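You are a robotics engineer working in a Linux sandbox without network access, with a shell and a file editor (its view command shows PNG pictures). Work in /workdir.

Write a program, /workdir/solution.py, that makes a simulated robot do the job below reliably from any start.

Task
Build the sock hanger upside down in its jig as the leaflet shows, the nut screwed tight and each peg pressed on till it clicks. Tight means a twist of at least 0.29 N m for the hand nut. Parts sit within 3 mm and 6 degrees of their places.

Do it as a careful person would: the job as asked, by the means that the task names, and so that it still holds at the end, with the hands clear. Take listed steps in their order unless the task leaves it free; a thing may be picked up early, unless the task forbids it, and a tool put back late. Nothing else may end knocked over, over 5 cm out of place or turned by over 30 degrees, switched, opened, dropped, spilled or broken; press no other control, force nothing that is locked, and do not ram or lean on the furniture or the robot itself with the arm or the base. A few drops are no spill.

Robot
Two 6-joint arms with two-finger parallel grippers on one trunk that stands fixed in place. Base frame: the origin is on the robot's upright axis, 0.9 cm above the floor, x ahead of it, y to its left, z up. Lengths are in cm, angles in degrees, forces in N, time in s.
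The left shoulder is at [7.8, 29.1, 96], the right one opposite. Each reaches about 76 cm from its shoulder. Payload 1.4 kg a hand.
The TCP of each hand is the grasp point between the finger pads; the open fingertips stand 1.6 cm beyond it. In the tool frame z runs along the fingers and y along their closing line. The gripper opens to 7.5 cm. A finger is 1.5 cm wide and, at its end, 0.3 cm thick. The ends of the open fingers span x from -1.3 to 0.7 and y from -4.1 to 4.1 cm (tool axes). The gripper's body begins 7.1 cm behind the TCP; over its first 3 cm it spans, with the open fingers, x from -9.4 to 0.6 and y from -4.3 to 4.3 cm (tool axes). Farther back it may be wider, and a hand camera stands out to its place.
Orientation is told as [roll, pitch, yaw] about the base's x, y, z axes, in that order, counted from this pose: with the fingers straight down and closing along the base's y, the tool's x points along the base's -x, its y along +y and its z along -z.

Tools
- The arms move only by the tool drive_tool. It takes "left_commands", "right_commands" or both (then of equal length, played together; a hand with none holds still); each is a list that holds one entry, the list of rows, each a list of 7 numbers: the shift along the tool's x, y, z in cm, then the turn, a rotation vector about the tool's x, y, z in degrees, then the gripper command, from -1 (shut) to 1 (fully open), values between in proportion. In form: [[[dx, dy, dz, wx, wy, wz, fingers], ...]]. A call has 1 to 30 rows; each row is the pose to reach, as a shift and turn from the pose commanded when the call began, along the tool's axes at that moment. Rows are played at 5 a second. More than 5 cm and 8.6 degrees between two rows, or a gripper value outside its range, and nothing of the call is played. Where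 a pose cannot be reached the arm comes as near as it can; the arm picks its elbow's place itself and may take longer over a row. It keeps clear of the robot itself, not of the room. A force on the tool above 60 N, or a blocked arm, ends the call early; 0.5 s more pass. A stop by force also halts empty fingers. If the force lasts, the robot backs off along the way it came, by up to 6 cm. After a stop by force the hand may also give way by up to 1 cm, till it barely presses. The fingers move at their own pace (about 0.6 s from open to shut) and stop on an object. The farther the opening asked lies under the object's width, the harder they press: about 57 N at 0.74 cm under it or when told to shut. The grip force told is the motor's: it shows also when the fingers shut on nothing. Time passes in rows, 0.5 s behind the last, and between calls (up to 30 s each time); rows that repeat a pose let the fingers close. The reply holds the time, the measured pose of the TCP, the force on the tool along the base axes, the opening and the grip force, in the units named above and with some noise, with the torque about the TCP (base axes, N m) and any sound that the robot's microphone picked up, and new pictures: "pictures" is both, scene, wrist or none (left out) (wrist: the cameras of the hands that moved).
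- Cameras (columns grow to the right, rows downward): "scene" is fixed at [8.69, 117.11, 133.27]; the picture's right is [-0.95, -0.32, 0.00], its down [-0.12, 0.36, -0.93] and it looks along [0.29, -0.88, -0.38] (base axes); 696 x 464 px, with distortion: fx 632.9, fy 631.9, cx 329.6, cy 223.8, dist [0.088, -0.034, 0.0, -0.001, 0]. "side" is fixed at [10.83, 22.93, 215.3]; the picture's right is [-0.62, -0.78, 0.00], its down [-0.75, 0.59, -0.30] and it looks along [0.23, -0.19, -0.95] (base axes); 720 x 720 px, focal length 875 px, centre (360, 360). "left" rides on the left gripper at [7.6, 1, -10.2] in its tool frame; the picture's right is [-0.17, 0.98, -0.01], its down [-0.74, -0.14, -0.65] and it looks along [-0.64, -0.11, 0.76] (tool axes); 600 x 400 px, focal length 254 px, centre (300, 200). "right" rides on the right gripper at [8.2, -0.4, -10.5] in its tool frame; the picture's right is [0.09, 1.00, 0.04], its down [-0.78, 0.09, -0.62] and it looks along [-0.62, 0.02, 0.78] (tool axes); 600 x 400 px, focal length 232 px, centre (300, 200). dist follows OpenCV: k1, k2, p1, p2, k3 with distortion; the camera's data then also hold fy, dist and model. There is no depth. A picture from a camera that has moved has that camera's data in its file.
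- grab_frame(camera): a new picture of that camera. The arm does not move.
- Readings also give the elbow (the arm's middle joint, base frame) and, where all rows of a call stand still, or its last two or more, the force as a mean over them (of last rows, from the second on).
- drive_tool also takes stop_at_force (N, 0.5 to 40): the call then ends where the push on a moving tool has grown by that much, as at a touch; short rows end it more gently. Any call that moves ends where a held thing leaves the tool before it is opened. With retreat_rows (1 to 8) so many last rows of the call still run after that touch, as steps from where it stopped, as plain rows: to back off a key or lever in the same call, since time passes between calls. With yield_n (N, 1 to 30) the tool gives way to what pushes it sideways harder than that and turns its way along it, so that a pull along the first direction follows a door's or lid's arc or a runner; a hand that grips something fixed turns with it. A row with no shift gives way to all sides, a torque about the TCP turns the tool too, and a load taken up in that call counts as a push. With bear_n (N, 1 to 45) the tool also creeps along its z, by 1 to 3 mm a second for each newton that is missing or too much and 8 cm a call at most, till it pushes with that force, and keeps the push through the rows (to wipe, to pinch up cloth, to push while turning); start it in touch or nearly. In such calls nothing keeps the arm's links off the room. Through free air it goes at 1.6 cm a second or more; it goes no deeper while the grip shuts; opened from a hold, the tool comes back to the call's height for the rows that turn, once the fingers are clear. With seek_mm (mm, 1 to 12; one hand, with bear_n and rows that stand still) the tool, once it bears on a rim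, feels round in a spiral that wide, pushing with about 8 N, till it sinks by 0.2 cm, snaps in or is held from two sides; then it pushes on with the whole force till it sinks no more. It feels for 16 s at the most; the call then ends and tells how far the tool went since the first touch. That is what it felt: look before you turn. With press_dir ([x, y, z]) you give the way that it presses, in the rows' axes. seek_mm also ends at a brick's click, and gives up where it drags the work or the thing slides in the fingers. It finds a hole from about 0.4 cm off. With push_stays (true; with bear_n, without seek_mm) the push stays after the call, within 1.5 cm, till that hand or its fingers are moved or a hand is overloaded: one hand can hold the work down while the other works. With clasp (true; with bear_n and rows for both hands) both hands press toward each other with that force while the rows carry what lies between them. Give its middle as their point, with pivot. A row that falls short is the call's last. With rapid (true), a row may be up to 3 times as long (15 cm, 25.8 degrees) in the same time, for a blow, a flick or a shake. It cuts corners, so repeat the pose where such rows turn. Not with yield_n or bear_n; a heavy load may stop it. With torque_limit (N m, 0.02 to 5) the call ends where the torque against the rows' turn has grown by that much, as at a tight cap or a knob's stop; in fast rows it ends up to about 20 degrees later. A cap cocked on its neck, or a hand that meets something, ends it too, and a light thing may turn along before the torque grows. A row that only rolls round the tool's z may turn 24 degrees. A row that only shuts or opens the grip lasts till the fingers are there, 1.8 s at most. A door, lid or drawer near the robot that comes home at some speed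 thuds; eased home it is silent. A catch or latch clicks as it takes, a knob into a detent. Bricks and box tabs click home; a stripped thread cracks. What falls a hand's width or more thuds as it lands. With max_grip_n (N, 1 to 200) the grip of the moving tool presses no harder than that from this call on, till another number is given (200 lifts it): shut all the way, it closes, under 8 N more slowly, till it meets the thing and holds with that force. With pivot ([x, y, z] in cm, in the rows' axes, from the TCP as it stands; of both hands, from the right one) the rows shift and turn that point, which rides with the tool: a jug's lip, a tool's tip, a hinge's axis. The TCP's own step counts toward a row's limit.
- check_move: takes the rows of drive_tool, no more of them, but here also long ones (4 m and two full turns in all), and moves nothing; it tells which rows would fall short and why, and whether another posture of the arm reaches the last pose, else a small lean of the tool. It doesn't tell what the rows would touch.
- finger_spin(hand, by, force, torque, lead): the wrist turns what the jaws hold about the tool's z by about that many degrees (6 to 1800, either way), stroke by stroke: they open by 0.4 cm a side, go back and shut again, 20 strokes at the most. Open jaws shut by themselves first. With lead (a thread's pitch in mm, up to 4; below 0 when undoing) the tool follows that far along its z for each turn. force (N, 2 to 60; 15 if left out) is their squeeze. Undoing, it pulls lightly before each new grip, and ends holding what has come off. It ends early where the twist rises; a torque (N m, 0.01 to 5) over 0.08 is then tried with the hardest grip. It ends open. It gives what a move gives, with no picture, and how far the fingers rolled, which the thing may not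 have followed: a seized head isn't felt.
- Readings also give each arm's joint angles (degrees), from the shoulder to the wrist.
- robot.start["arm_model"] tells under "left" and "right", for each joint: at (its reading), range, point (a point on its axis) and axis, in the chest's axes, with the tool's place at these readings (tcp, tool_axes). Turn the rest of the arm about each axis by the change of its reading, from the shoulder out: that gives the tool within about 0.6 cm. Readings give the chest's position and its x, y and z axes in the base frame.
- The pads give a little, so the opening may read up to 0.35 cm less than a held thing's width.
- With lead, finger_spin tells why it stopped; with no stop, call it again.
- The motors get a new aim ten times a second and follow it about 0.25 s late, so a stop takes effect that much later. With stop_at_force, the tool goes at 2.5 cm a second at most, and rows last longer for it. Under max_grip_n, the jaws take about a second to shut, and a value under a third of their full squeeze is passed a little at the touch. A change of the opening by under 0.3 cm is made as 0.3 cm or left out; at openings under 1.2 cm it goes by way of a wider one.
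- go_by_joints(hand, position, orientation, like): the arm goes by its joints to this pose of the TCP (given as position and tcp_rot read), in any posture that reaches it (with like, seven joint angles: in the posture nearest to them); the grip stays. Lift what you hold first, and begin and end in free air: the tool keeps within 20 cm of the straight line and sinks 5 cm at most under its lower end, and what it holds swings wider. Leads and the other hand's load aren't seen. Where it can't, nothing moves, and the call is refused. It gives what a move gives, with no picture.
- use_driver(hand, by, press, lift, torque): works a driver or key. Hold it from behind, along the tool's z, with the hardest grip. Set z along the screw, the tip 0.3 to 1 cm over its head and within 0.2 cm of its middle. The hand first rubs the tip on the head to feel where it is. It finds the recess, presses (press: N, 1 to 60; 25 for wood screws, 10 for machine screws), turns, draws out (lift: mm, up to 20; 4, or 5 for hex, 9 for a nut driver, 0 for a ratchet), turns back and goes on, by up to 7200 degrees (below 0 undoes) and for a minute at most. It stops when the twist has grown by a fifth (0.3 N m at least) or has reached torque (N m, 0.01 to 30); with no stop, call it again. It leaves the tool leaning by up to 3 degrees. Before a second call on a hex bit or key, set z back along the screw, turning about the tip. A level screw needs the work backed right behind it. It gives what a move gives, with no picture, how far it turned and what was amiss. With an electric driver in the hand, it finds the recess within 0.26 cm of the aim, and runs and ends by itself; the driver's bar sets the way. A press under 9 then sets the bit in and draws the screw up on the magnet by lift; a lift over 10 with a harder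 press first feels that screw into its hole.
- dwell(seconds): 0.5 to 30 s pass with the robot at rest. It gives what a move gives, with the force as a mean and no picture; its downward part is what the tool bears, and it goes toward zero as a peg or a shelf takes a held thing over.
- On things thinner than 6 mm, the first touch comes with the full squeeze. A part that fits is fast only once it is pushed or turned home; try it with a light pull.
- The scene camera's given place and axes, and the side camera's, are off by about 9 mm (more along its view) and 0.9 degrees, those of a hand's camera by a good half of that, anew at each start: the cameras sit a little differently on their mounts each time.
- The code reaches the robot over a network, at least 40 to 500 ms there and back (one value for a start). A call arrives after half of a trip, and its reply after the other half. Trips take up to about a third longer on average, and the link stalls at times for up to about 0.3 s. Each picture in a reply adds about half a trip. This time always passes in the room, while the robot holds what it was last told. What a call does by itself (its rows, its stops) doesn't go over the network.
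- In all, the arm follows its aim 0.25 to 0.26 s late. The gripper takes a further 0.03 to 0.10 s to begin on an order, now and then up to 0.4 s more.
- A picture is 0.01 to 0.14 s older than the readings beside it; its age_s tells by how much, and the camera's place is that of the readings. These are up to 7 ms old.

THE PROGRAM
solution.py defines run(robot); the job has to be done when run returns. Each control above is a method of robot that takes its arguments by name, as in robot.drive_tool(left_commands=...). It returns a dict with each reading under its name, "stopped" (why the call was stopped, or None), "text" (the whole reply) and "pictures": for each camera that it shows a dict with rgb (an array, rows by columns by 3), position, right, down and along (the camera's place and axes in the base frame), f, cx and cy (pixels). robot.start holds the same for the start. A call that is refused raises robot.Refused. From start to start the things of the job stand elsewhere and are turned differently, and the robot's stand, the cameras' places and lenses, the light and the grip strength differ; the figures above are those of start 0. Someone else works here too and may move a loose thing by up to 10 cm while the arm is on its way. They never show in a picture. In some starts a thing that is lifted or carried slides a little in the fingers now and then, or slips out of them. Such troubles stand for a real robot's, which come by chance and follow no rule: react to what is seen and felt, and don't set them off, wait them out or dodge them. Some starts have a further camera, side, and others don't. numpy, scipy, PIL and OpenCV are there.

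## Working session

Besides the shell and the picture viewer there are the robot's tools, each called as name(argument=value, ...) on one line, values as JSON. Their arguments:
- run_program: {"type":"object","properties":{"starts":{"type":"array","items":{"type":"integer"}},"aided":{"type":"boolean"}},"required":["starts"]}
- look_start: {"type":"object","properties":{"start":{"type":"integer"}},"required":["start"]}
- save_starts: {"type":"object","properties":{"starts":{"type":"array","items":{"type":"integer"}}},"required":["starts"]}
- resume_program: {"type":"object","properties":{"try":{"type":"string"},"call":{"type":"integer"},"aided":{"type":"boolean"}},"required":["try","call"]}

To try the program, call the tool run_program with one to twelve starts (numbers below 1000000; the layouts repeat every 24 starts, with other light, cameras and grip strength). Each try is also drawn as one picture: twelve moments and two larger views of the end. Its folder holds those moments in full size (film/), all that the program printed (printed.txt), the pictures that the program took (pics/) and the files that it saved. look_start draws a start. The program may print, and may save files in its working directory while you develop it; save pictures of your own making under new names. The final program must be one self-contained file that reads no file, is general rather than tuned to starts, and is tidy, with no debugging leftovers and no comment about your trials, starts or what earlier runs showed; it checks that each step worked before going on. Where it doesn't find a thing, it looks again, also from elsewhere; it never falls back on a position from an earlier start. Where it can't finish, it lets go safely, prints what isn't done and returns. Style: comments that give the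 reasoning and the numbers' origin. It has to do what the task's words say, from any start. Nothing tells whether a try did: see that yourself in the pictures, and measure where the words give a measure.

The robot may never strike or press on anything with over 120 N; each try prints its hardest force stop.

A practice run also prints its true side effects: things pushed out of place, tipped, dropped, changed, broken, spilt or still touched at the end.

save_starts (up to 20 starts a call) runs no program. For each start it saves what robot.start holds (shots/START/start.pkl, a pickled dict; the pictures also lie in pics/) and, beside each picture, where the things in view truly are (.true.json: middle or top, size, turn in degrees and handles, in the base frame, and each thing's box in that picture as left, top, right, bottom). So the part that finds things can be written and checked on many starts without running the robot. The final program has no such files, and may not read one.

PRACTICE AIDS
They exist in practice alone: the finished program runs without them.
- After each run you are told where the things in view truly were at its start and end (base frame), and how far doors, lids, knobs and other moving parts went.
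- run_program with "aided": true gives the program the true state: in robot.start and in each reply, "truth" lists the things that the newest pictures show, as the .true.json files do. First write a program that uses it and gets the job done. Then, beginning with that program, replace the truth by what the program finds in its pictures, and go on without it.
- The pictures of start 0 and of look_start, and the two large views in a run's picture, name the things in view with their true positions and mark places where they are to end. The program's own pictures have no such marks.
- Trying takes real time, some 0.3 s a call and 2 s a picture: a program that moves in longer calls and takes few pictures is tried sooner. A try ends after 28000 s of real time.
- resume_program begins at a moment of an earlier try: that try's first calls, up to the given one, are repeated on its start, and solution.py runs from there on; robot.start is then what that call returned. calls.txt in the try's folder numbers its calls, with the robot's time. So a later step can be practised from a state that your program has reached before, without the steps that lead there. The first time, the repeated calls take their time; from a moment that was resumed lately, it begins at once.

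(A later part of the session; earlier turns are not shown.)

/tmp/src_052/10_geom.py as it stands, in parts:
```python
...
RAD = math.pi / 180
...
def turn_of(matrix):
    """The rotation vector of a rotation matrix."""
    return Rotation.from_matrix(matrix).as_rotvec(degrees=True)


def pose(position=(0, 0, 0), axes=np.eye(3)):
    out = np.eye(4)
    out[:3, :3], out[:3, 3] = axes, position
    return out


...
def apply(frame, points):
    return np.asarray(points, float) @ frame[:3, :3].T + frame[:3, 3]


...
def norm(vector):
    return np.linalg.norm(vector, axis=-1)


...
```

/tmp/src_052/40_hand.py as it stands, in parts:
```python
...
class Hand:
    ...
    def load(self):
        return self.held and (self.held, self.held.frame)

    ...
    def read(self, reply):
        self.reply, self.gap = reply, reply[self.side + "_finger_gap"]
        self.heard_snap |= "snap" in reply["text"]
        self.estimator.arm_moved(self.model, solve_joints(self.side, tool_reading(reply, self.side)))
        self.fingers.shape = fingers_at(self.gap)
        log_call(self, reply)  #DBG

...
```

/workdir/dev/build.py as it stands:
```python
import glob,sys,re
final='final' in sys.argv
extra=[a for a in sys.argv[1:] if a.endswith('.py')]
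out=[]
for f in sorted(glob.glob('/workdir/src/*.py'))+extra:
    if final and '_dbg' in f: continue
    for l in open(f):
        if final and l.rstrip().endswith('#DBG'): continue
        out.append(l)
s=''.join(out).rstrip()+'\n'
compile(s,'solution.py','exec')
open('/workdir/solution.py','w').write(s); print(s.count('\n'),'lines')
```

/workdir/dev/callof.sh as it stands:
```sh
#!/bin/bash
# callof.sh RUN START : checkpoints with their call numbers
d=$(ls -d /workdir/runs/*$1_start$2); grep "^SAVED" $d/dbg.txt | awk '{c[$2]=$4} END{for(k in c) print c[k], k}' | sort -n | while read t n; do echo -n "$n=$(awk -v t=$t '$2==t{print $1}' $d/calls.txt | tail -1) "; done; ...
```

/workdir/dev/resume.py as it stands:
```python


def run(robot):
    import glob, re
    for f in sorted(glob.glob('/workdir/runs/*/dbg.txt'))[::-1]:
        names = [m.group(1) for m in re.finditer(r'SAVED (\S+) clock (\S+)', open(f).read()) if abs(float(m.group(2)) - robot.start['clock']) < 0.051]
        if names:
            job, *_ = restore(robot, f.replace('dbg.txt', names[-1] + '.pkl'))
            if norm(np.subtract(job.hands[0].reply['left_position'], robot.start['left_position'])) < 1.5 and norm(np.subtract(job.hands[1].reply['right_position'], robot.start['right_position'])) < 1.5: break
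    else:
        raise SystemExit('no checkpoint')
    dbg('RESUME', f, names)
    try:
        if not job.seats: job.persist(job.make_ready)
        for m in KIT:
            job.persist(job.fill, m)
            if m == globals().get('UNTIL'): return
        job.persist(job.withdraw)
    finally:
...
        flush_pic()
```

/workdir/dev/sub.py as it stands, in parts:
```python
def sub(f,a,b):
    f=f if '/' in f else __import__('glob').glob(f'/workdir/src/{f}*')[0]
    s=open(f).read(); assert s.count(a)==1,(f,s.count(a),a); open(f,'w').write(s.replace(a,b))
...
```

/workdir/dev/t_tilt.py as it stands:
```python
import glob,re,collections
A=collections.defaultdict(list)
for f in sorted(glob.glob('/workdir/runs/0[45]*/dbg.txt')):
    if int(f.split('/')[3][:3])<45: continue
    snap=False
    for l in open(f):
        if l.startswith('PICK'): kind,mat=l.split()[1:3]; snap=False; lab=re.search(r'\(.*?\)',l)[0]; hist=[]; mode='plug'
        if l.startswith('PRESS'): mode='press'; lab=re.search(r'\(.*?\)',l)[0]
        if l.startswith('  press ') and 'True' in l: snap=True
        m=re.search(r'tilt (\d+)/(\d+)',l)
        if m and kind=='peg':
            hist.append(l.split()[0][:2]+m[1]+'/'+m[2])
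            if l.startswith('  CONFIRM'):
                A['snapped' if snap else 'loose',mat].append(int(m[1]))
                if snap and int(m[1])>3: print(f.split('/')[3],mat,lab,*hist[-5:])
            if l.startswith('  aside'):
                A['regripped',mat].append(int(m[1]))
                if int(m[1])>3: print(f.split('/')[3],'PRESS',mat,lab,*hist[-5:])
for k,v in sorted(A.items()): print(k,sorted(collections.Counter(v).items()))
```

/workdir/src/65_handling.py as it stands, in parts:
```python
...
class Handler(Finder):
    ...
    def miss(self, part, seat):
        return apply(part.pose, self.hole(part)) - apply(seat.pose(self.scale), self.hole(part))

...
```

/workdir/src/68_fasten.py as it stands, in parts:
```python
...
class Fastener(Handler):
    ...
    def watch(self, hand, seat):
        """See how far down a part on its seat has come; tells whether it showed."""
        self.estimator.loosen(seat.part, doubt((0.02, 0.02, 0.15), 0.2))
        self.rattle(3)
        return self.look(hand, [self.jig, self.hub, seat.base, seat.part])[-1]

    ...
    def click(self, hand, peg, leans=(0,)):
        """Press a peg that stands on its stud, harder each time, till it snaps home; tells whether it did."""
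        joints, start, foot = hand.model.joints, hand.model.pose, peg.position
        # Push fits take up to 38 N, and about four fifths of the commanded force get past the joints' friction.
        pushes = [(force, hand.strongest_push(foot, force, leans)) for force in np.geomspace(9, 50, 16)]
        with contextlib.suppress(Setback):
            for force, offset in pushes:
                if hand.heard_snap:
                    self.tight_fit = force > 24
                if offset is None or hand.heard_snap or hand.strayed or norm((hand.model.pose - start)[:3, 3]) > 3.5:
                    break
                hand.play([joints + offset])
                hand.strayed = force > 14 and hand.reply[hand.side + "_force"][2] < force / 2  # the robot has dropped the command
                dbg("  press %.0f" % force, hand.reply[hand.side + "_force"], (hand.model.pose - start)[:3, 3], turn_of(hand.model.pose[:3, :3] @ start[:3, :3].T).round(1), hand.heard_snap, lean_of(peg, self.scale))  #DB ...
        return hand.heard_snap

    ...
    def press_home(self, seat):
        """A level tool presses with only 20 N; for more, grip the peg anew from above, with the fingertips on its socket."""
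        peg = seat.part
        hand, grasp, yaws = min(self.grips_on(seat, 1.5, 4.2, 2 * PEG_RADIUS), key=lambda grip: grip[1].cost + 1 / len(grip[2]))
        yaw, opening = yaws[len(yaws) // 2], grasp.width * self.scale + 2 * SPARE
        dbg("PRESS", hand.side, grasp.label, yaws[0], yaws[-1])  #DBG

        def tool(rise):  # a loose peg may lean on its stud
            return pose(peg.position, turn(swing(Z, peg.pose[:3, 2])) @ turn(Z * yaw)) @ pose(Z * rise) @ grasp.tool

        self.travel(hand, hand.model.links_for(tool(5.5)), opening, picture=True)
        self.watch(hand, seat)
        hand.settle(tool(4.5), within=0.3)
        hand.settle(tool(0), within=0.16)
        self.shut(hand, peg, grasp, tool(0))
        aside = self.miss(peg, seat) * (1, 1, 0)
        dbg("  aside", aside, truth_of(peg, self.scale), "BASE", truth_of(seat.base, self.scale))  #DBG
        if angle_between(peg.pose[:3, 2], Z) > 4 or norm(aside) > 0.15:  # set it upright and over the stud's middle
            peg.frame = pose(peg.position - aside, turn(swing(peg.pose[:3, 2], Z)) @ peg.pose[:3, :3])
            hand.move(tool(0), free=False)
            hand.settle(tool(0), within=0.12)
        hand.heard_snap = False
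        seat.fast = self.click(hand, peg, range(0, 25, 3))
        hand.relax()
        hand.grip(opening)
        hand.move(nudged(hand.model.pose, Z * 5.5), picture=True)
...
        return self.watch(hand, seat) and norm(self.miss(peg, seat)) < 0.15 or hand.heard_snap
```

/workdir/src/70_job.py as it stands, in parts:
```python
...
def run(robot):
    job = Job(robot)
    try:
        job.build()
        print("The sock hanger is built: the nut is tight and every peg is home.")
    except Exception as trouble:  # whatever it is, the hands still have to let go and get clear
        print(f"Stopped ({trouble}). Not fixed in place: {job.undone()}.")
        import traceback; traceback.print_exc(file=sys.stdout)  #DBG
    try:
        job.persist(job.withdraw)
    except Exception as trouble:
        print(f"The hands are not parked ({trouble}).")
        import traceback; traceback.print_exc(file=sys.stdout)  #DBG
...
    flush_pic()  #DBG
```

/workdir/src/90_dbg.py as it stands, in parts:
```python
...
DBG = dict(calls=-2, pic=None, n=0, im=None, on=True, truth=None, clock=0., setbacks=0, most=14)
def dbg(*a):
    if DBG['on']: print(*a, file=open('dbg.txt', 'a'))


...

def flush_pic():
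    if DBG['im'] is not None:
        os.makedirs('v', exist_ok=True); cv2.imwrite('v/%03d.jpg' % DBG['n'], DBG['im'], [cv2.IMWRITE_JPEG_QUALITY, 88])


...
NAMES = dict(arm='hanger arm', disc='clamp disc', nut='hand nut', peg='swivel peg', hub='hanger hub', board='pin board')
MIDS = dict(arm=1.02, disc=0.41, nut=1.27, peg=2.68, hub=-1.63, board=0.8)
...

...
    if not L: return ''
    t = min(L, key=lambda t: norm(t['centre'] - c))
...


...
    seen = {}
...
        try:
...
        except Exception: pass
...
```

```bash
cd /workdir; sed -n 95,317p src/40_hand.py
```

```text
        self.estimator.arm_moved(self.model, solve_joints(self.side, tool_reading(reply, self.side)))
        self.fingers.shape = fingers_at(self.gap)
        log_call(self, reply)  #DBG

    def points(self, links, gap):
        """The tool's pose at these joint angles, points on the hand and forearm, and the room each wants."""
        tool, pivots, axes = chain(self.side, links)
        finger = self.FINGER_POINTS + (0, gap / 2, 0, 0)
        local = np.vstack([finger, finger * (1, -1, 1, 1), self.body])
        forearm = (np.linspace(pivots[2], pivots[3], 5)[:, None] + 4 * np.vstack([np.eye(3), -np.eye(3)])).reshape(-1, 3)
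        skin = np.vstack([forearm, pivots[4] + self.SWIVEL_MOTOR @ (axes[3], np.cross(axes[4], axes[3]), axes[4])])
        points = apply(self.model.mount, np.vstack([apply(tool, local[:, :3]), skin]))
        return self.model.mount @ tool, points, np.append(local[:, 3], np.full(len(skin), 1.5))

    def play(self, aims, opening=None, picture=False, pace=1.0, **options):
        """Command a series of motor angles, in rows short enough for the robot."""
        self.opening = self.opening if opening is None else min(opening, self.OPEN)
        steps = []
        for last, aim in zip([self.aim, *aims], aims):
            for count in itertools.count(1):
                between = np.linspace(last, aim, count + 1)
                tools = [chain(self.side, joints)[0] for joints in between]
                moves = [inverse(a) @ b for a, b in zip(tools, tools[1:])]
                if all(norm(m[:3, 3]) < 4.7 * pace and np.trace(m) > 2 + 2 * math.cos(7.8 * pace * RAD) for m in moves):
                    break
            steps += zip(between[1:], tools[1:])
        while steps:
            start, rows = inverse(chain(self.side, self.aim)[0]), []
            while steps and len(rows) < 30 and (not rows or norm(rows[-1][3:6]) < 100):
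                self.aim, tool = steps.pop(0)
                move = start @ tool
                rows.append([float(value) for value in (*move[:3, 3], *turn_of(move[:3, :3]), 2 * self.opening / self.OPEN - 1)])
            if picture and not steps:
                options["pictures"] = "wrist"
            self.read(self.robot.drive_tool(**{self.side + "_commands": [rows]}, **options))
            if self.reply["stopped"] or "out of reach" in self.reply["text"]:
                self.aim, self.strayed = self.model.joints.copy(), True
                raise Setback(f"the {self.side} arm stopped: {self.reply['stopped'] or 'out of reach'}")

    def resync(self):
        """After a stop the commanded pose is unknown; an absolute move to where the hand is makes it known."""
        if self.strayed:
            self.aim, self.strayed = self.model.joints.copy(), False
            with contextlib.suppress(self.robot.Refused):
                self.read(self.robot.go_by_joints(hand=self.side, position=self.reply[self.side + "_position"],
                                                  orientation=self.reply[self.side + "_tcp_rot"]))

    def follow(self, path, share=1.0, free=True, **options):
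        """Take the joints along a path of true angles, leading each by what its friction holds back."""
        before = last = self.model.joints
        lead, aims = self.aim - before, []
        for links in path:
            joints = self.model.joints_for(links)
            step = joints - last
            # A joint that is to rest gets half its lead, so that the motors' noise doesn't shift it.
            lead, former = np.where(np.abs(step) > 0.05, share * np.where(step < 0, *self.lead_at(joints)), lead / 2), lead
            if not aims or np.abs(lead - former).max() > 1.5:
                aims.append(last + 0.8 * lead)
            aims.append(joints + lead)
            last = joints
        aims = list(np.clip(aims, JOINT_MIN, JOINT_MAX))
        final = np.abs(aims[-1] - aims[-2]).max()
        if final > 3:  # slow down at the end, or the arm would coast past
            aims.insert(-1, aims[-1] + (aims[-2] - aims[-1]) / final)
        self.play(aims, **options)
        went = self.model.joints - before
        log_lead(self, went, step)  #DBG
        if free:  # or else what the hand touches has held the joints back too
            self.learn(np.sign(step) * (np.minimum(went * np.sign(step), np.abs(step)) > 0.25), 0.15)

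    def move(self, tool, **options):
        """Move the tool straight to a pose."""
        start = self.model.pose
        shift, spin = tool[:3, 3] - start[:3, 3], turn_of(tool[:3, :3] @ start[:3, :3].T)
        count = int(max(norm(shift) / 2.5, norm(spin) / 7)) + 1
        self.follow([self.model.links_for(nudged(start, shift * k / count, spin * k / count))
                     for k in range(1, count + 1)], **options)

    def settle(self, tool, within, tries=4):
        """Correct by the readings till the fingertips are where the pose puts them; height counts half."""
        weights = np.diag([1, 1, 0.5])
        for _ in range(tries):
            at = apply(self.model.pose, Z)
            miss = weights @ (apply(tool, Z) - at)
            if norm(miss) < within:
                break
            if norm(miss) > 0.7:
                self.move(tool, share=0.9)
            else:
                self.pulse(self.small_step(weights @ jacobian(self.side, self.model.links, at)[:3], miss))

    def small_step(self, effects, miss):
        """A step of the joints that makes up for a miss. Each joint that moves adds scatter, so few are used."""
        options = []
        for used in map(list, itertools.chain(*(itertools.combinations(range(6), n + 1) for n in range(len(miss))))):
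            wanted = np.zeros(6)
            wanted[used] = np.linalg.lstsq(np.vstack([effects[:, used], 0.02 * np.eye(len(used))]), np.pad(miss, (0, len(used))), rcond=None)[0]
            scatter = (self.PULSE_SCATTER * ramp(np.abs(wanted), 0.02, 0.06) + 0.3 * np.abs(wanted)) * norm(effects.T)
            options.append((norm(np.hstack([scatter, 2 * (miss - effects @ wanted), 0.05 * wanted])), wanted))
        wanted = min(options, key=lambda option: option[0])[1]
        return wanted / max(1, norm(wanted))

    def pulse(self, wanted):
        """Make small steps by a short pulse, which the joints follow only in part: that is finer than a steady command."""
        before, way = self.model.joints, ((wanted > 0).astype(int), np.arange(6))
        share = ramp(np.abs(wanted), 0.02, 0.06)
        self.play([before + share * self.threshold[way] + wanted / self.PULSE_GAIN, before + wanted + self.lead.mean(0)])
        short = wanted - (self.model.joints - before)
        self.threshold[way] += share * np.clip(0.4 * short / self.PULSE_GAIN, -0.3, 0.3)
        self.threshold = self.LEAD * np.clip(self.threshold / self.LEAD, 0.6, 2.4)
        dbg('     pulse want', wanted, 'got', self.model.joints - before)  #DBG

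    def jog(self, step):
        """Turn one joint a little; friction holds the others just where they are."""
        self.play([self.model.joints + step + np.select([step < 0, step > 0], self.lead, self.lead.mean(0))])

    def lift(self, at, rise):
        """Raise a point a little, by the shoulder alone."""
        self.jog(np.eye(6)[1] * rise / jacobian(self.side, self.model.links, at)[2, 1])
        self.learn(-np.eye(6)[1], 0.5)

    def line_up(self, point, target, within):
        """Bring a point of the tool to where the shoulder alone will let it down on the target."""
        for count in range(10):
            at = apply(self.model.pose, point)
            rates = jacobian(self.side, self.model.links, at)[:3]
            landing = np.eye(3)[:2] - np.outer(rates[:2, 1] / rates[2, 1], Z)
            miss = landing @ (target - at)
            dbg('     line', -miss, 'air %.2f' % (at - target)[2])  #DBG
            wanted = self.small_step(landing @ rates, miss)
            air = (at - target)[2] + min(rates[2] @ wanted, 0)
            if air < 0.1:
                self.lift(at, 0.3 - air)
            elif norm(miss) > within + 0.003 * count:
                self.pulse(wanted)
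            else:
                break

    def shaken(self, aim, strength):
        """Rows that shake the wrist about a command: that frees its friction, so a part can centre itself."""
        return [aim + strength * self.LEAD[1] * (0, 0, 0, pitch, swivel, pitch) for pitch, swivel in
                ((1, 0), (-1, 1), (1, -1), (-1, 1), (0, -1), (0, 0))]

    def land(self, point, target):
        """Let a point of the tool down by the shoulder, till it bears on the target or has dropped past it."""
        at = apply(self.model.pose, point)
        middle = self.model.joints + self.lead.mean(0)
        down = np.eye(6)[1] * (self.lead[1, 1] + ((target - at)[2] - 0.7) / jacobian(self.side, self.model.links, at)[2, 1])
        # The wrist leans against the landing, but by less than would move it in the air.
        brace = np.clip(self.push_offset(at, -Z * 2), 0.6 * self.lead[0], 0.6 * self.lead[1]) * (0, 0, 0, 1, 1, 1)
        self.play([middle + 0.5 * down, middle + down, middle + down + brace])
        for _ in range(3):  # where friction has held the shoulder back, go on for as long as the point sinks
            height = apply(self.model.pose, point)[2]
            if height > target[2] + 0.12:
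                self.play([self.aim + 0.45 * np.eye(6)[1]])
            if apply(self.model.pose, point)[2] > height - 0.05 and height < target[2] + 0.6:
                break

    def sink(self, point, force, depth, strength, rub=0):
        """Push a point of the tool straight down with a light force, shaking the wrist.

        With rub, it first rubs along the closing line with that force, and twists by as many degrees, while the push grows.
        """
        joints, tool, at = self.model.joints, self.model.pose, apply(self.model.pose, point)
        step = self.model.links_for(nudged(tool, -Z * depth)) - self.model.links
        lead = np.where(step < 0, *self.lead) * ramp(np.abs(step), 0, 0.2) * (0, 1, 1, 0.5, 0, 0)
        down, across = step + lead + self.push_offset(at, -Z * force), self.push_offset(at, tool[:3, 1] * rub)
        twist = self.model.links_for(pose(at, turn(Z * rub)) @ pose(-at) @ tool) - self.model.links
        rubbing = [joints + down * (0.35 + 0.04 * row) + across * math.sin(1.3 * row) + twist * math.sin(0.8 * row) for row in range(16 * (rub > 0))]
        self.play(rubbing + [joints + down] + self.shaken(joints + down, strength), picture=True)

    def push_offset(self, point, force):
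        """How far beyond their angles the joints must be commanded to press with a force at a point."""
        return jacobian(self.side, self.model.links, point)[:3].T @ force / RAD / self.STIFFNESS

    def strongest_push(self, point, force, leans):
        """The offsets that press down with a force, or None if the robot would count the arm as blocked.

        It does once a joint trails by 30 degrees or the tool by 40. A push that leans outward bends the soft wrist less.
        """
        outward, axes = unit((point - MOUNT[self.side]) * (1, 1, 0)), chain(self.side, self.model.links)[2]
        offsets = (self.push_offset(point, force * (outward * math.tan(lean * RAD) - Z)) for lean in leans)
        return next((offset for offset in offsets if np.abs(offset).max() < 29 and norm(offset @ axes) < 40), None)

    def wring(self, path, limits):
        """Turn clockwise step by step, till the twist (N cm) passes that step's limit or the grip slips; gives the twists.

        Only the wrist's last joint is asked: the others' friction is far greater than the twist.
        """
        twists = np.full(len(path), np.nan)
        with contextlib.suppress(Setback):
            for step, links in enumerate(path):
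                self.follow([links], free=not np.any(twists > 15))
                twists[step] = (self.STIFFNESS * (self.aim - self.model.joints - self.LEAD[1]))[5]
                dbg("     twist %.0f" % twists[step])  #DBG
                if twists[step] > limits[step]:
                    break
        self.relax()
        return twists

    def relax(self):
        """Command the joints to where they are, so that they push no more."""
        self.resync()
        with contextlib.suppress(Setback):
            self.play([self.model.joints + self.lead.mean(0)])
        self.resync()

    def rest(self):
        """A stop of the other arm sets this one's command to its readings too; so make it that already."""
        self.resync()
        if np.abs(self.aim - self.model.joints).max() > 0.3:
            self.play([self.model.joints])

    def grip(self, opening, picture=False):
        self.play([self.aim] * 2, opening, picture)

    def picture(self):
        data = self.reply["pictures"].get(self.side) or self.robot.grab_frame(camera=self.side)["pictures"][self.side]
        picture = Picture(data, self.gains, self.model)
        picture.hidden = picture.mask([self.fingers, self.palm], 1.0, 3)
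        return picture
```

```bash
cd /workdir; cat > /tmp/e.py <<'E'
exec(open('/workdir/dev/sub.py').read())
sub('68','''(hand.model.pose - start)[:3, 3], hand.heard_snap)  #DBG''','''(hand.model.pose - start)[:3, 3], turn_of(hand.model.pose[:3, :3] @ start[:3, :3].T).round(1), hand.heard_snap, lean_of(peg, self.scale))  #DBG''')
sub('68','''        return self.watch(hand, seat) and norm(self.miss(peg, seat)) < 0.15 or hand.heard_snap''','''        dbg("  HOME", lean_of(peg, self.scale))  #DBG
        return self.watch(hand, seat) and norm(self.miss(peg, seat)) < 0.15 or hand.heard_snap''')
sub('70','''    flush_pic()  #DBG''','''    final_truth(robot)  #DBG
    flush_pic()  #DBG''')
open('/workdir/src/90_dbg.py','a').write('''

def lean_of(thing, scale):
    if not DBG['truth']: return ''
    c = apply(thing.pose, Z * MIDS['peg'] * scale)
    L = [t for t in DBG['truth'] if t['name'] == NAMES['peg']]
    if not L: return ''
    t = min(L, key=lambda t: norm(t['centre'] - c))
    return 'LEAN %s yaw %s at %s est %s' % (t['tilt'], t['yaw'], t['centre'], (thing.pose[:2, 2] / RAD).round(1))


def final_truth(robot):
    seen = {}
    for cam in ('scene', 'side'):
        try:
            for t in robot.grab_frame(camera=cam).get('truth') or ():
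                seen[tuple(t['centre'])] = t
        except Exception: pass
    for n in ('swivel peg', 'hanger arm', 'clamp disc', 'hand nut', 'hanger hub'):
        dbg('FINAL', n, [(t.get('tilt'), *t['centre']) for t in seen.values() if t['name'] == n])
''')
s=open('/workdir/dev/resume.py').read()
if 'final_truth' not in s:
    s=s.replace("        flush_pic()","        final_truth(robot)\n        flush_pic()")
    open('/workdir/dev/resume.py','w').write(s)
E
python /tmp/e.py; python dev/build.py dev/resume.py; dev/callof.sh 052 83 | tail -n 4; dev/callof.sh 052 84 | tail -n 4; python - <<'E'
import json,glob
f=sorted(glob.glob('/workdir/shots/0/**/*.true.json',recursive=True))[0]
d=json.load(open(f)); 
d=d if isinstance(d,list) else d.get('things',d)
print([t for t in d if 'peg' in t['name']][:1])
E
```

```text
2923 lines
stock=23 teal1.0=101 teal2.0=135 teal3.0=190 teal4.0=225 orange1.0=254 dark0.5=274 dark1.0=493 yellow0.5=526 yellow1.0=546 yellow1.5=576 yellow2.0=600 yellow2.5=636 yellow3.0=657 yellow3.5=737 yellow4.0=755 blue1.0=785 blue1.5=814 blue2.0=836 blue3.0=867 blue4.0=920 red0.5=984 red1.0=1007 
stock=26 teal1.0=82 teal2.0=111 teal3.0=147 teal4.0=166 orange1.0=183 dark0.5=204 dark1.0=476 yellow0.5=511 yellow1.0=543 yellow1.5=574 yellow2.0=595 yellow2.5=627 yellow3.0=654 yellow3.5=690 yellow4.0=715 blue0.0=731 blue0.5=757 blue1.0=779 blue1.5=811 blue2.0=831 blue2.5=871 blue3.0=909 blue3.5=938 blue4.0=958 red0.5=993 red1.0=1019 
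[{'name': 'swivel peg', 'centre': [40.7, -18.9, 73.9], 'size': [1.6, 1.6, 5.4], 'yaw': 146.0, 'tilt': 93, 'foot_top_z': [72.9, 74.8], 'box': [103, 162, 115, 191]}]
```

resume_program(try="052_start84", call=993, aided=true)

```text
start 84: the program ran to its end; ended at 1652 s after 32 calls; force stops 0; side effects: none; picture: runs/053_start84/film.png
truly, at the start (base frame, cm): hanger arm middle [43.6, 36.5, 75.0], turned -109.0 degrees; hanger arm middle [49.4, 30.6, 75.0], turned -94.0 degrees; hanger arm middle [57.4, 36.4, 75.0], turned -121.0 degrees; hanger arm middle [59.1, 18.1, 75.0], turned 173.0 degrees; clamp disc middle [67.1, 25.7, 74.3], turned 103.0 degrees; swivel peg middle [68.1, -29.7, 74.6], turned -121.0 degrees; swivel peg middle [68.5, -21.1, 74.6], turned 57.0 degrees; swivel peg middle [49.3, -6.9, 75.7], turned 161.0 degrees; swivel peg middle [42.3, -38.6, 74.6], turned 131.0 degrees; swivel peg middle [28.3, -24.0, 74.6], turned 167.0 degrees; swivel peg middle [41.3, -10.2, 75.3], turned -104.0 degrees; swivel peg middle [50.8, -14.8, 75.0], turned 102.0 degrees; swivel peg middle [37.0, 12.5, 74.6], turned 20.0 degrees; hand nut middle [61.6, -23.6, 75.2], turned -18.0 degrees; swivel peg middle [34.7, -35.2, 74.6], turned 173.0 degrees; pin board middle [43.4, -24.1, 74.7], turned -102.0 degrees
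truly, at the end (base frame, cm): hanger arm middle [57.4, -5.2, 83.1], turned -59.0 degrees; hanger arm middle [60.5, 7.8, 83.1], turned 30.0 degrees; hanger arm middle [44.3, -2.1, 83.1], turned -150.0 degrees; hanger arm middle [47.5, 10.9, 83.1], turned 120.0 degrees; clamp disc middle [52.4, 2.8, 83.6], turned 28.0 degrees; swivel peg middle [47.9, 10.2, 86.1], turned 149.0 degrees; swivel peg middle [38.9, -5.2, 86.0], turned -121.0 degrees; swivel peg middle [59.8, 7.4, 86.0], turned 179.0 degrees; swivel peg middle [60.6, -10.6, 86.0], turned 167.0 degrees; swivel peg middle [45.0, -1.7, 86.0], turned -117.0 degrees; swivel peg middle [44.3, 16.3, 86.0], turned 68.0 degrees; swivel peg middle [56.9, -4.5, 86.0], turned -140.0 degrees; swivel peg middle [65.9, 10.9, 86.0], turned 138.0 degrees; hand nut middle [52.4, 2.9, 85.4], turned 61.0 degrees; swivel peg middle [52.2, 3.0, 88.7], turned 149.0 degrees
```

resume_program(try="052_start83", call=984, aided=true)

```text
start 83: the program ran to its end; ended at 1517 s after 25 calls; force stops 0; side effects: none; picture: runs/054_start83/film.png
truly, at the start (base frame, cm): hanger arm middle [30.8, 11.1, 74.7], turned -82.0 degrees; hanger arm middle [35.0, 14.6, 74.7], turned -83.0 degrees; hanger arm middle [52.6, 20.1, 74.7], turned 63.0 degrees; hanger arm middle [60.9, 10.5, 74.7], turned -17.0 degrees; clamp disc middle [31.8, 26.5, 74.1], turned -97.0 degrees; swivel peg middle [27.8, -10.0, 74.4], turned 105.0 degrees; swivel peg middle [58.7, -43.1, 74.4], turned -171.0 degrees; swivel peg middle [49.9, -46.2, 74.4], turned 163.0 degrees; swivel peg middle [62.6, -5.7, 74.4], turned 121.0 degrees; swivel peg middle [38.4, -8.8, 75.3], turned -44.0 degrees; swivel peg middle [31.6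, -27.8, 74.4], turned -116.0 degrees; swivel peg middle [59.7, -35.9, 74.4], turned -84.0 degrees; swivel peg middle [38.5, -33.2, 75.2], turned 53.0 degrees; hand nut middle [40.1, -49.0, 74.9], turned 94.0 degrees; swivel peg middle [59.4, -21.6, 74.8], turned -64.0 degrees; hanger hub middle [46.8, -7.6, 79.5], turned -88.0 degrees
truly, at the end (base frame, cm): hanger arm middle [53.1, -13.8, 82.2], turned -45.0 degrees; hanger arm middle [40.6, -13.8, 82.2], turned -136.0 degrees; hanger arm middle [52.9, -1.4, 82.2], turned 46.0 degrees; hanger arm middle [40.6, -1.5, 82.2], turned 135.0 degrees; clamp disc middle [46.9, -7.7, 82.7], turned -7.0 degrees; swivel peg middle [52.5, -13.2, 85.0], turned -160.0 degrees; swivel peg middle [36.4, -17.8, 85.0], turned -91.0 degrees; swivel peg middle [41.2, -13.3, 85.0], turned -65.0 degrees; swivel peg middle [36.5, 2.7, 85.0], turned 57.0 degrees; swivel peg middle [52.4, -1.9, 85.0], turned 125.0 degrees; swivel peg middle [57.2, -17.9, 85.0], turned -135.0 degrees; swivel peg middle [41.2, -2.0, 85.0], turned -138.0 degrees; swivel peg middle [57.0, 2.8, 85.0], turned 150.0 degrees; hand nut middle [46.8, -7.6, 84.4], turned 119.0 degrees; swivel peg middle [47.0, -7.5, 87.5], turned -153.0 degrees; pin board middle [45.7, -32.8, 74.4], turned -90.0 degrees
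```

```bash
cd /workdir; ls runs | tail -n 3; for r in 053_start84 054_start83; do grep -E '^(  press|  aside|  HOME|FINAL|PRESS|    at gr)' runs/$r/dbg.txt | cut -c1-330; done
```

```text
052_start84
053_start84
054_start83
PRESS left (0, 1.5, 0, 24) -9 -51
    at grasp err [ 0.05 -0.    0.2 ] TRUE-est [-0.3  -0.59  0.06] tilt 6/1 yaw 153.0/153 foot [86.1, 91.9]
  aside [-0.01  0.    0.  ] TRUE-est [-0.3  -0.49  0.16] tilt 7/1 yaw 149.0/153 foot [86.2, 92.0] BASE TRUE-est [-0.03 -0.65 -0.04] tilt 0/1 yaw 61.0/-11 foot [84.0, 86.8]
  press 9 [8.9, -5.1, 12.2] [-0.03 -0.01 -0.2 ] [0.1 0.2 0. ] False LEAN 7 yaw 149.0 at [52.2, 3.0, 89.1] est [-0.3  0.6]
  press 10 [9.2, -4.7, 12.7] [-0.06  0.02 -0.26] [0.2 0.3 0. ] False LEAN 7 yaw 149.0 at [52.2, 3.0, 89.1] est [-0.3  0.6]
  press 11 [2.5, -2.5, 10.7] [-0.1   0.05 -0.38] [0.1 0.4 0. ] False LEAN 7 yaw 149.0 at [52.2, 3.0, 89.1] est [-0.3  0.6]
  press 13 [6.3, -4.2, 14.0] [-0.09  0.03 -0.36] [ 0.1  0.3 -0. ] False LEAN 7 yaw 149.0 at [52.2, 3.0, 89.1] est [-0.3  0.6]
  press 14 [7.3, -3.9, 14.1] [-0.18  0.08 -0.48] [ 0.2  0.5 -0. ] False LEAN 8 yaw 149.0 at [52.2, 3.0, 89.1] est [-0.3  0.6]
  press 16 [2.4, -0.8, 14.4] [-0.2   0.07 -0.5 ] [ 0.2  0.6 -0. ] False LEAN 8 yaw 149.0 at [52.2, 3.0, 89.1] est [-0.3  0.6]
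  press 18 [-5.6, 3.5, 12.9] [-0.26  0.1  -0.57] [ 0.3  0.7 -0. ] False LEAN 8 yaw 149.0 at [52.2, 3.0, 89.1] est [-0.3  0.6]
  press 20 [-2.1, 1.9, 17.1] [-0.26  0.09 -0.58] [ 0.3  0.7 -0. ] False LEAN 8 yaw 149.0 at [52.2, 3.0, 89.1] est [-0.3  0.6]
  press 22 [-4.3, 2.6, 17.7] [-0.3  0.1 -0.7] [ 0.4  0.8 -0. ] False LEAN 8 yaw 149.0 at [52.2, 3.0, 89.0] est [-0.3  0.6]
  press 25 [-3.0, 2.3, 20.6] [-0.4   0.15 -0.93] [ 0.5  1.2 -0.1] False LEAN 7 yaw 149.0 at [52.2, 3.0, 89.0] est [-0.3  0.6]
  press 28 [-0.8, 1.3, 24.3] [-0.46  0.13 -1.3 ] [ 0.7  1.6 -0.1] False LEAN 7 yaw 149.0 at [52.2, 3.0, 89.0] est [-0.3  0.6]
  press 32 [1.4, -0.4, 26.3] [-0.57  0.18 -1.64] [ 0.9  2.  -0.1] False LEAN 7 yaw 149.0 at [52.2, 3.0, 89.0] est [-0.3  0.6]
  press 35 [0.7, -1.4, 28.9] [-0.58  0.2  -2.07] [ 1.1  2.4 -0.1] True LEAN 7 yaw 149.0 at [52.1, 3.0, 88.7] est [-0.3  0.6]
  HOME LEAN 6 yaw 149.0 at [52.2, 3.0, 88.7] est [-0.3  0.6]
FINAL swivel peg [(0, 47.9, 10.2, 86.1), (1, 38.9, -5.2, 86.0), (0, 59.8, 7.4, 86.0), (0, 60.6, -10.6, 86.0), (0, 45.0, -1.7, 86.0), (0, 44.3, 16.3, 86.0), (0, 56.9, -4.5, 86.0), (0, 65.9, 10.9, 86.0), (6, 52.2, 3.0, 88.7)]
FINAL hanger arm [(0, 57.4, -5.2, 83.1), (0, 60.5, 7.8, 83.1), (0, 44.3, -2.1, 83.1), (0, 47.5, 10.9, 83.1)]
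FINAL clamp disc [(0, 52.4, 2.8, 83.6)]
FINAL hand nut [(0, 52.4, 2.9, 85.4)]
FINAL hanger hub []
PRESS right (0, 1.5, 0, 12) 124 -65
    at grasp err [-0.1   0.09  0.05] TRUE-est [ 0.56  0.12 -0.11] tilt 2/1 yaw -179.0/1 foot [85.2, 90.6]
  aside [0.02 0.   0.  ] TRUE-est [ 0.66  0.12 -0.01] tilt 5/1 yaw -153.0/1 foot [85.2, 90.7] BASE TRUE-est [ 0.44 -0.04 -0.04] tilt 0/1 yaw 119.0/76 foot [83.1, 85.7]
  press 9 [-4.9, -2.8, 5.8] [-0.04 -0.02 -0.17] [-0.2  0.1  0. ] False LEAN 5 yaw -153.0 at [47.1, -7.5, 88.0] est [1.1 0.7]
  press 10 [-6.3, -3.5, 6.0] [-0.02 -0.01 -0.17] [-0.1  0.1 -0. ] False LEAN 5 yaw -153.0 at [47.1, -7.5, 88.0] est [1.1 0.7]
  press 11 [-4.0, -2.3, 8.5] [-0.03  0.01 -0.18] [-0.1  0.1 -0. ] False LEAN 5 yaw -153.0 at [47.1, -7.5, 88.0] est [1.1 0.7]
  press 13 [0.6, 1.6, 11.2] [-0.03  0.01 -0.19] [-0.2  0.1  0. ] False LEAN 5 yaw -153.0 at [47.1, -7.5, 88.0] est [1.1 0.7]
  press 14 [-0.9, 0.1, 10.3] [-0.06  0.   -0.24] [-0.1  0.2  0.1] False LEAN 5 yaw -153.0 at [47.1, -7.5, 88.0] est [1.1 0.7]
  press 16 [-3.8, -1.5, 12.2] [-0.02 -0.01 -0.26] [-0.1  0.2  0. ] False LEAN 5 yaw -153.0 at [47.1, -7.5, 88.0] est [1.1 0.7]
  press 18 [-5.4, -2.4, 14.1] [-0.07 -0.01 -0.36] [-0.2  0.3  0. ] False LEAN 5 yaw -153.0 at [47.1, -7.5, 87.9] est [1.1 0.7]
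  press 20 [-4.0, -2.9, 15.2] [-0.08 -0.03 -0.4 ] [-0.3  0.3  0. ] False LEAN 5 yaw -153.0 at [47.1, -7.5, 87.9] est [1.1 0.7]
  press 22 [1.7, 0.4, 20.5] [-0.06 -0.01 -0.49] [-0.3  0.4  0. ] False LEAN 6 yaw -153.0 at [47.0, -7.5, 87.8] est [1.1 0.7]
  press 25 [-1.1, -1.1, 21.1] [-0.09 -0.04 -0.59] [-0.3  0.5  0.1] False LEAN 6 yaw -153.0 at [47.0, -7.5, 87.8] est [1.1 0.7]
  press 28 [-1.3, -2.0, 24.2] [-0.24 -0.09 -0.78] [-0.5  0.8  0.1] False LEAN 6 yaw -153.0 at [47.0, -7.5, 87.8] est [1.1 0.7]
  press 32 [1.5, 0.7, 37.2] [-0.27 -0.11 -1.15] [-0.6  1.   0. ] True LEAN 6 yaw -153.0 at [47.0, -7.5, 87.4] est [1.1 0.7]
  HOME LEAN 5 yaw -153.0 at [47.0, -7.5, 87.5] est [1.1 0.7]
FINAL swivel peg [(0, 52.5, -13.2, 85.0), (0, 36.4, -17.8, 85.0), (0, 41.2, -13.3, 85.0), (1, 36.5, 2.7, 85.0), (0, 52.4, -1.9, 85.0), (0, 57.2, -17.9, 85.0), (0, 41.2, -2.0, 85.0), (0, 57.0, 2.8, 85.0), (5, 47.0, -7.5, 87.5)]
FINAL hanger arm [(0, 53.1, -13.8, 82.2), (0, 40.6, -13.8, 82.2), (0, 52.9, -1.4, 82.2), (0, 40.6, -1.5, 82.2)]
FINAL clamp disc [(0, 46.9, -7.7, 82.7)]
FINAL hand nut [(0, 46.8, -7.6, 84.4)]
FINAL hanger hub []
```

```bash
cd /workdir; ls runs/052_start84 | head -n 40 | tr '\n' ' '; echo; python dev/t_tilt.py | tail -n 50; grep -h 'aside' runs/052_start8[34]/dbg.txt | cut -c1-100
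```

```text
blue0.0.pkl blue0.5.pkl blue1.0.pkl blue1.5.pkl blue2.0.pkl blue2.5.pkl blue3.0.pkl blue3.5.pkl blue4.0.pkl calls.txt dark0.5.pkl dark1.0.pkl dbg.txt film film.png lead.txt orange1.0.pkl pics printed.txt red0.5.pkl red1.0.pkl solution.py stock.pkl teal1.0.pkl teal2.0.pkl teal3.0.pkl teal4.0.pkl v yellow0.5.pkl yellow1.0.pkl yellow1.5.pkl yellow2.0.pkl yellow2.5.pkl yellow3.0.pkl yellow3.5.pkl yellow4.0.pkl 
045_start39 PRESS yellow (0, 1.5, 0, 12) si1/2 pr1/2 CO1/0 at1/0 as5/0
045_start39 PRESS blue (0, 1.5, 0, 12) si1/1 pr1/0 CO1/0 at1/0 as4/0
045_start43 yellow (3.7, -0.42, 180, 44) li94/94 ho2/1 la5/4 si5/4 CO4/0
045_start43 blue (2.85, -0.47, 180, 12) li92/93 ho1/1 la4/4 si5/3 CO4/0
046_start39 PRESS yellow (0, 1.5, 0, 12) si3/4 pr2/3 CO2/0 at2/1 as4/1
046_start39 PRESS yellow (0, 1.5, 0, 12) si3/3 pr2/2 CO2/0 at2/1 as4/1
046_start48 PRESS red (0, 1.5, 0, 24) si3/3 pr3/3 CO4/0 at4/1 as4/1
046_start49 PRESS yellow (0, 1.5, 0, 12) si5/5 pr5/5 CO5/0 at5/4 as5/4
046_start49 PRESS blue (0, 1.5, 0, 12) si3/4 pr3/4 CO3/0 at3/1 as4/1
046_start51 PRESS yellow (0, 1.5, 0, 12) si0/1 pr0/1 CO1/0 at1/0 as4/0
046_start51 PRESS red (0, 1.5, 0, 12) si0/2 pr1/2 CO1/0 at1/0 as5/0
047_start39 PRESS red (0, 1.5, 0, 12) si2/2 pr2/3 CO2/0 at2/0 as4/0
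048_start39 PRESS yellow (0, 1.5, 0, 12) si2/2 pr2/2 CO2/0 at2/1 as4/1
048_start39 PRESS blue (0, 1.5, 0, 12) si1/1 pr1/1 CO1/0 at1/1 as4/1
048_start54 PRESS yellow (0, 1.5, 0, 24) si5/5 pr5/6 CO5/0 at5/6 as7/6
048_start55 PRESS yellow (0, 1.5, 0, 34) si1/3 pr1/3 CO1/0 at1/1 as10/1
048_start55 PRESS yellow (0, 1.5, 0, 34) at1/1 as10/1 CO6/1 at6/4 as5/4
048_start56 yellow (2.85, -0.47, 180, 44) li93/93 ho2/2 la3/3 si5/5 CO4/0
049_start60 PRESS red (0, 1.5, 0, 24) si2/1 pr2/2 CO2/0 at2/1 as7/1
049_start62 yellow (2.85, -0.47, 0, -24) li93/92 ho2/2 la3/2 si4/2 CO5/0
049_start66 yellow (2.85, -0.47, 180, 44) pu6/5 ho4/4 la4/4 si4/4 CO4/0
049_start66 PRESS blue (0, 1.5, 0, 42) si1/2 pr1/2 CO1/0 at1/0 as4/0
049_start66 PRESS blue (0, 1.5, 0, 12) si5/5 pr3/3 CO0/0 at0/1 as6/1
049_start66 PRESS blue (0, 1.5, 0, 12) CO5/0 CO5/0 CO5/0 at5/1 as5/1
051_start61 yellow (2.85, -0.47, 0, -12) un4/2 pu4/2 la5/2 si5/3 CO5/0
051_start62 PRESS yellow (0, 1.5, 0, 12) si1/0 pr1/0 CO1/0 at1/1 as4/1
052_start76 PRESS yellow (0, 1.5, 0, 12) si1/1 pr1/1 CO1/0 at1/0 as4/0
052_start76 PRESS blue (0, 1.5, 0, 12) si2/1 pr2/2 CO2/0 at2/1 as4/1
052_start76 PRESS blue (0, 1.5, 0, 12) pr4/4 CO4/0 CO4/0 at4/4 as6/4
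052_start78 blue (2.85, -0.47, 180, 44) li93/93 ho1/1 la4/4 si6/5 CO4/0
052_start79 blue (2.85, -0.47, 180, 24) li92/92 ho1/1 la3/2 si4/3 CO4/0
052_start83 PRESS yellow (0, 1.5, 0, 12) si2/3 pr2/2 CO2/0 at2/1 as5/1
052_start83 PRESS yellow (0, 1.5, 0, 12) si4/2 pr4/2 CO4/0 at4/1 as5/1
052_start83 PRESS red (0, 1.5, 0, 12) si2/1 pr2/1 CO2/0 at2/1 as7/1
052_start84 PRESS yellow (0, 1.5, 0, 34) si2/2 pr7/3 CO7/0 at7/8 as8/8
052_start84 PRESS yellow (0, 1.5, 0, 12) si3/2 pr3/3 CO4/0 at4/3 as5/3
052_start84 PRESS yellow (0, 1.5, 0, 12) pr4/4 CO5/0 CO5/0 at5/5 as7/5
052_start84 PRESS red (0, 1.5, 0, 24) si3/2 pr4/3 CO6/0 at6/1 as7/1
053_start84 PRESS red (0, 1.5, 0, 24) CO6/0 at6/1 as7/1 at6/1 as7/1
054_start83 PRESS red (0, 1.5, 0, 12) as7/1 at6/1 as7/1 at2/1 as5/1
('loose', 'blue') [(0, 19), (1, 39), (2, 32), (3, 8), (4, 3), (5, 3)]
('loose', 'red') [(0, 2), (1, 7), (2, 9), (3, 1), (4, 1), (6, 1)]
('loose', 'yellow') [(0, 12), (1, 55), (2, 32), (3, 5), (4, 3), (5, 4), (6, 1), (7, 1)]
('regripped', 'blue') [(0, 3), (1, 25), (2, 22), (3, 12), (4, 5), (5, 1), (6, 2)]
('regripped', 'red') [(0, 1), (1, 4), (2, 3), (3, 3), (4, 2), (5, 2), (7, 4)]
('regripped', 'yellow') [(0, 7), (1, 34), (2, 19), (3, 8), (4, 6), (5, 6), (7, 2), (8, 1), (10, 1)]
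('snapped', 'blue') [(0, 15), (1, 40), (2, 24), (3, 5), (4, 3)]
('snapped', 'red') [(0, 2), (1, 13), (2, 5), (3, 2)]
('snapped', 'yellow') [(0, 13), (1, 34), (2, 24), (3, 8), (4, 3), (5, 2)]
  aside [-0.01 -0.    0.  ] TRUE-est [0.28 0.01 0.06] tilt 5/1 yaw -161.0/46 foot [82.6, 88.1] BASE 
  aside [-0.    0.01  0.  ] TRUE-est [ 0.53  0.12 -0.06] tilt 1/1 yaw 124.0/-59 foot [82.7, 88.1] BA
  aside [ 0.05 -0.01  0.  ] TRUE-est [ 0.48 -0.14  0.07] tilt 3/1 yaw -64.0/-79 foot [82.7, 88.1] BA
  aside [-0.03 -0.03  0.  ] TRUE-est [ 0.45 -0.1   0.12] tilt 5/1 yaw -139.0/16 foot [82.7, 88.2] BA
  aside [-0.   -0.02  0.  ] TRUE-est [ 0.63 -0.1  -0.03] tilt 3/0 yaw 148.0/2 foot [82.8, 88.1] BASE
  aside [0.02 0.   0.  ] TRUE-est [ 0.68  0.23 -0.1 ] tilt 7/1 yaw -152.0/1 foot [85.2, 90.7] BASE T
  aside [0.05 0.02 0.  ] TRUE-est [-0.05 -0.72 -0.11] tilt 8/8 yaw -179.0/5 foot [83.4, 89.4] BASE T
  aside [-0.02 -0.03  0.  ] TRUE-est [-0.14 -0.7  -0.01] tilt 2/1 yaw -134.0/48 foot [83.6, 89.4] BA
  aside [ 0.02 -0.04  0.  ] TRUE-est [ 0.03 -0.61  0.1 ] tilt 5/3 yaw 147.0/163 foot [83.5, 89.4] BA
  aside [ 0.01 -0.01  0.  ] TRUE-est [-0.17 -0.5  -0.03] tilt 7/5 yaw -116.0/66 foot [83.5, 89.4] BA
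  aside [-0.04  0.01  0.  ] TRUE-est [-0.   -0.89 -0.17] tilt 3/1 yaw 135.0/-46 foot [83.6, 89.4] BA
  aside [-0.02 -0.    0.  ] TRUE-est [-0.28 -0.66  0.07] tilt 2/1 yaw 166.0/-12 foot [83.6, 89.3] BA
  aside [0.02 0.04 0.  ] TRUE-est [ 0.35 -0.68 -0.02] tilt 2/2 yaw 70.0/78 foot [83.5, 89.3] BASE TR
  aside [-0.02  0.    0.  ] TRUE-est [-0.14 -0.33  0.01] tilt 3/2 yaw -119.0/65 foot [83.6, 89.4] BA
  aside [-0.01  0.    0.  ] TRUE-est [-0.3  -0.48  0.16] tilt 7/1 yaw 148.0/152 foot [86.2, 92.0] BA
```

```bash
cd /workdir; sed 's/        final_truth(robot)/        for _ in range(8):\n            final_truth(robot); robot.dwell(seconds=20)/' dev/resume.py > /tmp/resume_dwell.py; python dev/build.py /tmp/resume_dwell.py
```

```text
2924 lines
```

resume_program(try="052_start83", call=984, aided=true)

```text
start 83: the program ran to its end; ended at 1684 s after 49 calls; force stops 0; side effects: none; picture: runs/055_start83/film.png
truly, at the start (base frame, cm): hanger arm middle [30.8, 11.1, 74.7], turned -82.0 degrees; hanger arm middle [35.0, 14.6, 74.7], turned -83.0 degrees; hanger arm middle [52.6, 20.1, 74.7], turned 63.0 degrees; hanger arm middle [60.9, 10.5, 74.7], turned -17.0 degrees; clamp disc middle [31.8, 26.5, 74.1], turned -97.0 degrees; swivel peg middle [27.8, -10.0, 74.4], turned 105.0 degrees; swivel peg middle [58.7, -43.1, 74.4], turned -171.0 degrees; swivel peg middle [49.9, -46.2, 74.4], turned 163.0 degrees; swivel peg middle [62.6, -5.7, 74.4], turned 121.0 degrees; swivel peg middle [38.4, -8.8, 75.3], turned -44.0 degrees; swivel peg middle [31.6, -27.8, 74.4], turned -116.0 degrees; swivel peg middle [59.7, -35.9, 74.4], turned -84.0 degrees; swivel peg middle [38.5, -33.2, 75.2], turned 53.0 degrees; hand nut middle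 [40.1, -49.0, 74.9], turned 94.0 degrees; swivel peg middle [59.4, -21.6, 74.8], turned -64.0 degrees; hanger hub middle [46.8, -7.6, 79.5], turned -88.0 degrees
truly, at the end (base frame, cm): hanger arm middle [53.0, -13.8, 82.2], turned -45.0 degrees; hanger arm middle [40.6, -13.7, 82.2], turned -136.0 degrees; hanger arm middle [52.9, -1.4, 82.2], turned 46.0 degrees; hanger arm middle [40.6, -1.5, 82.2], turned 134.0 degrees; clamp disc middle [46.9, -7.6, 82.7], turned -7.0 degrees; swivel peg middle [52.5, -13.2, 85.0], turned -160.0 degrees; swivel peg middle [36.4, -17.8, 85.0], turned -91.0 degrees; swivel peg middle [41.2, -13.2, 85.0], turned -65.0 degrees; swivel peg middle [36.5, 2.7, 85.0], turned 57.0 degrees; swivel peg middle [52.4, -1.9, 85.0], turned 125.0 degrees; swivel peg middle [57.2, -17.9, 85.0], turned -135.0 degrees; swivel peg middle [41.2, -2.0, 85.0], turned -138.0 degrees; swivel peg middle [57.0, 2.8, 85.0], turned 150.0 degrees; hand nut middle [46.8, -7.6, 84.4], turned 119.0 degrees; swivel peg middle [47.0, -7.5, 87.5], turned -153.0 degrees; pin board middle [45.7, -32.8, 74.4], turned -90.0 degrees
```

```bash
cd /workdir; grep -E '^(  press [23]|  aside|  HOME|FINAL swivel|PRESS|    at gr)' runs/055_start83/dbg.txt | sed -E 's/FINAL swivel peg.*(\([^()]*\))\]/FINAL \1/' | cut -c1-200; grep -n -A14 'press 32.*True' runs/055_start83/dbg.txt | cut -c1-200
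```

```text
PRESS right (0, 1.5, 0, 12) 124 -65
    at grasp err [-0.09  0.12  0.01] TRUE-est [ 0.58  0.12 -0.11] tilt 2/1 yaw -179.0/1 foot [85.2, 90.6]
  aside [0.03 0.   0.  ] TRUE-est [ 0.68  0.12 -0.01] tilt 6/1 yaw -153.0/1 foot [85.2, 90.7] BASE TRUE-est [ 0.46  0.06 -0.04] tilt 0/1 yaw 119.0/76 foot [83.1, 85.7]
  press 20 [-2.5, -1.6, 15.4] [-0.04 -0.   -0.38] [-0.3  0.2  0. ] False LEAN 6 yaw -153.0 at [47.0, -7.5, 87.9] est [1.1 0.8]
  press 22 [2.3, 2.1, 20.4] [-0.08 -0.03 -0.45] [-0.3  0.3  0. ] False LEAN 6 yaw -153.0 at [47.0, -7.5, 87.8] est [1.1 0.8]
  press 25 [-0.7, -1.3, 21.8] [-0.12 -0.04 -0.53] [-0.3  0.4  0. ] False LEAN 6 yaw -153.0 at [47.0, -7.5, 87.8] est [1.1 0.8]
  press 28 [-4.7, -1.9, 23.3] [-0.12 -0.06 -0.67] [-0.4  0.5 -0. ] False LEAN 6 yaw -153.0 at [47.0, -7.5, 87.8] est [1.1 0.8]
  press 32 [-3.0, -2.7, 25.6] [-0.2  -0.07 -1.22] [-0.7  1.1  0.1] True LEAN 6 yaw -153.0 at [47.0, -7.5, 87.5] est [1.1 0.8]
  HOME LEAN 6 yaw -153.0 at [47.0, -7.5, 87.5] est [1.1 0.8]
FINAL (6, 47.0, -7.5, 87.5)
FINAL (6, 47.0, -7.5, 87.5)
FINAL (6, 47.0, -7.5, 87.5)
FINAL (6, 47.0, -7.5, 87.5)
FINAL (6, 47.0, -7.5, 87.5)
FINAL (6, 47.0, -7.5, 87.5)
FINAL (6, 47.0, -7.5, 87.5)
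FINAL (6, 47.0, -7.5, 87.5)
46:  press 32 [-3.0, -2.7, 25.6] [-0.2  -0.07 -1.22] [-0.7  1.1  0.1] True LEAN 6 yaw -153.0 at [47.0, -7.5, 87.5] est [1.1 0.8]
47-   . t1506.1 r relax<press_home<fill [46.16 -7.72 88.07] lag [-0.1  0.2  0.6 -0.2  0.   0. ] F [-4.5, -1.9, 0.0] gap 1.04  
48-   . t1507.7 r grip<press_home<fill [46.16 -7.75 88.12] lag [ 0.   0.3  0.5 -0.2  0.  -0. ] F [-0.4, 0.3, 0.6] gap 4.14  
49-   . t1509.5 r move<press_home [46.24 -7.71 93.6 ] lag [-0.3  0.8  0.6  0.6  0.1 -0. ] F [-12.9, -6.8, -4.3] gap 4.14  
50-  HOME LEAN 6 yaw -153.0 at [47.0, -7.5, 87.5] est [1.1 0.8]
51-      v2 jig wood sup 0.97 out 286 shown 0.27 sur 2.8 [-0.28 -0.15 -0.19 -0.23  0.46 -0.1  -0.  ]
52-      v2 hub white sup 0.96 out 224 shown 0.65 sur 1.4 [-0.08 -0.04 -0.02 -0.04 -0.05 -0.22 -0.  ]
53-      v2 nut dark sup 0.55 out 87 shown 0.78 sur 1.1 [ 0.03  0.01  0.02 -0.05  0.07 -0.05  0.  ]
54-      v2 peg red sup 0.21 out 161 shown 1.00 sur 0.8 [-0.02 -0.01 -0.09  0.1   0.1  -0.01 -0.  ]
55-SAVED red1.0 clock 1509.5
56-   . t1510.5 r relax<recover<withdraw [46.74 -7.4  94.58] lag [-0.1 -0.5  2.1 -0.6 -0.1  0. ] F [-4.0, -2.2, -0.4] gap 4.14  
57-   . t1511.7 r grip<recover<withdraw [46.69 -7.44 94.53] lag [-0.  -0.4  1.9 -0.5 -0.1  0.1] F [1.6, 0.7, 1.4] gap 5.44  
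58-   . t1512.7 r move<recover [46.68 -7.43 94.53] lag [-0.  -0.2  0.9 -0.2 -0.   0. ] F [-2.4, -1.1, -0.7] gap 5.44  
59-   . t1517.1 r travel<withdraw [ 16.1  -47.36 103.23] lag [-0.8 -0.9  1.3  0.7  1.2 -1.1] F [3.0, -2.9, 4.0] gap 5.44  
60-FINAL swivel peg [(0, 52.5, -13.2, 85.0), (0, 36.4, -17.8, 85.0), (0, 41.2, -13.2, 85.0), (1, 36.5, 2.7, 85.0), (0, 52.4, -1.9, 85.0), (0, 57.2, -17.9, 85.0), (0, 41.2, -2.0, 85.0), (0, 57.0, 2.8, 
```

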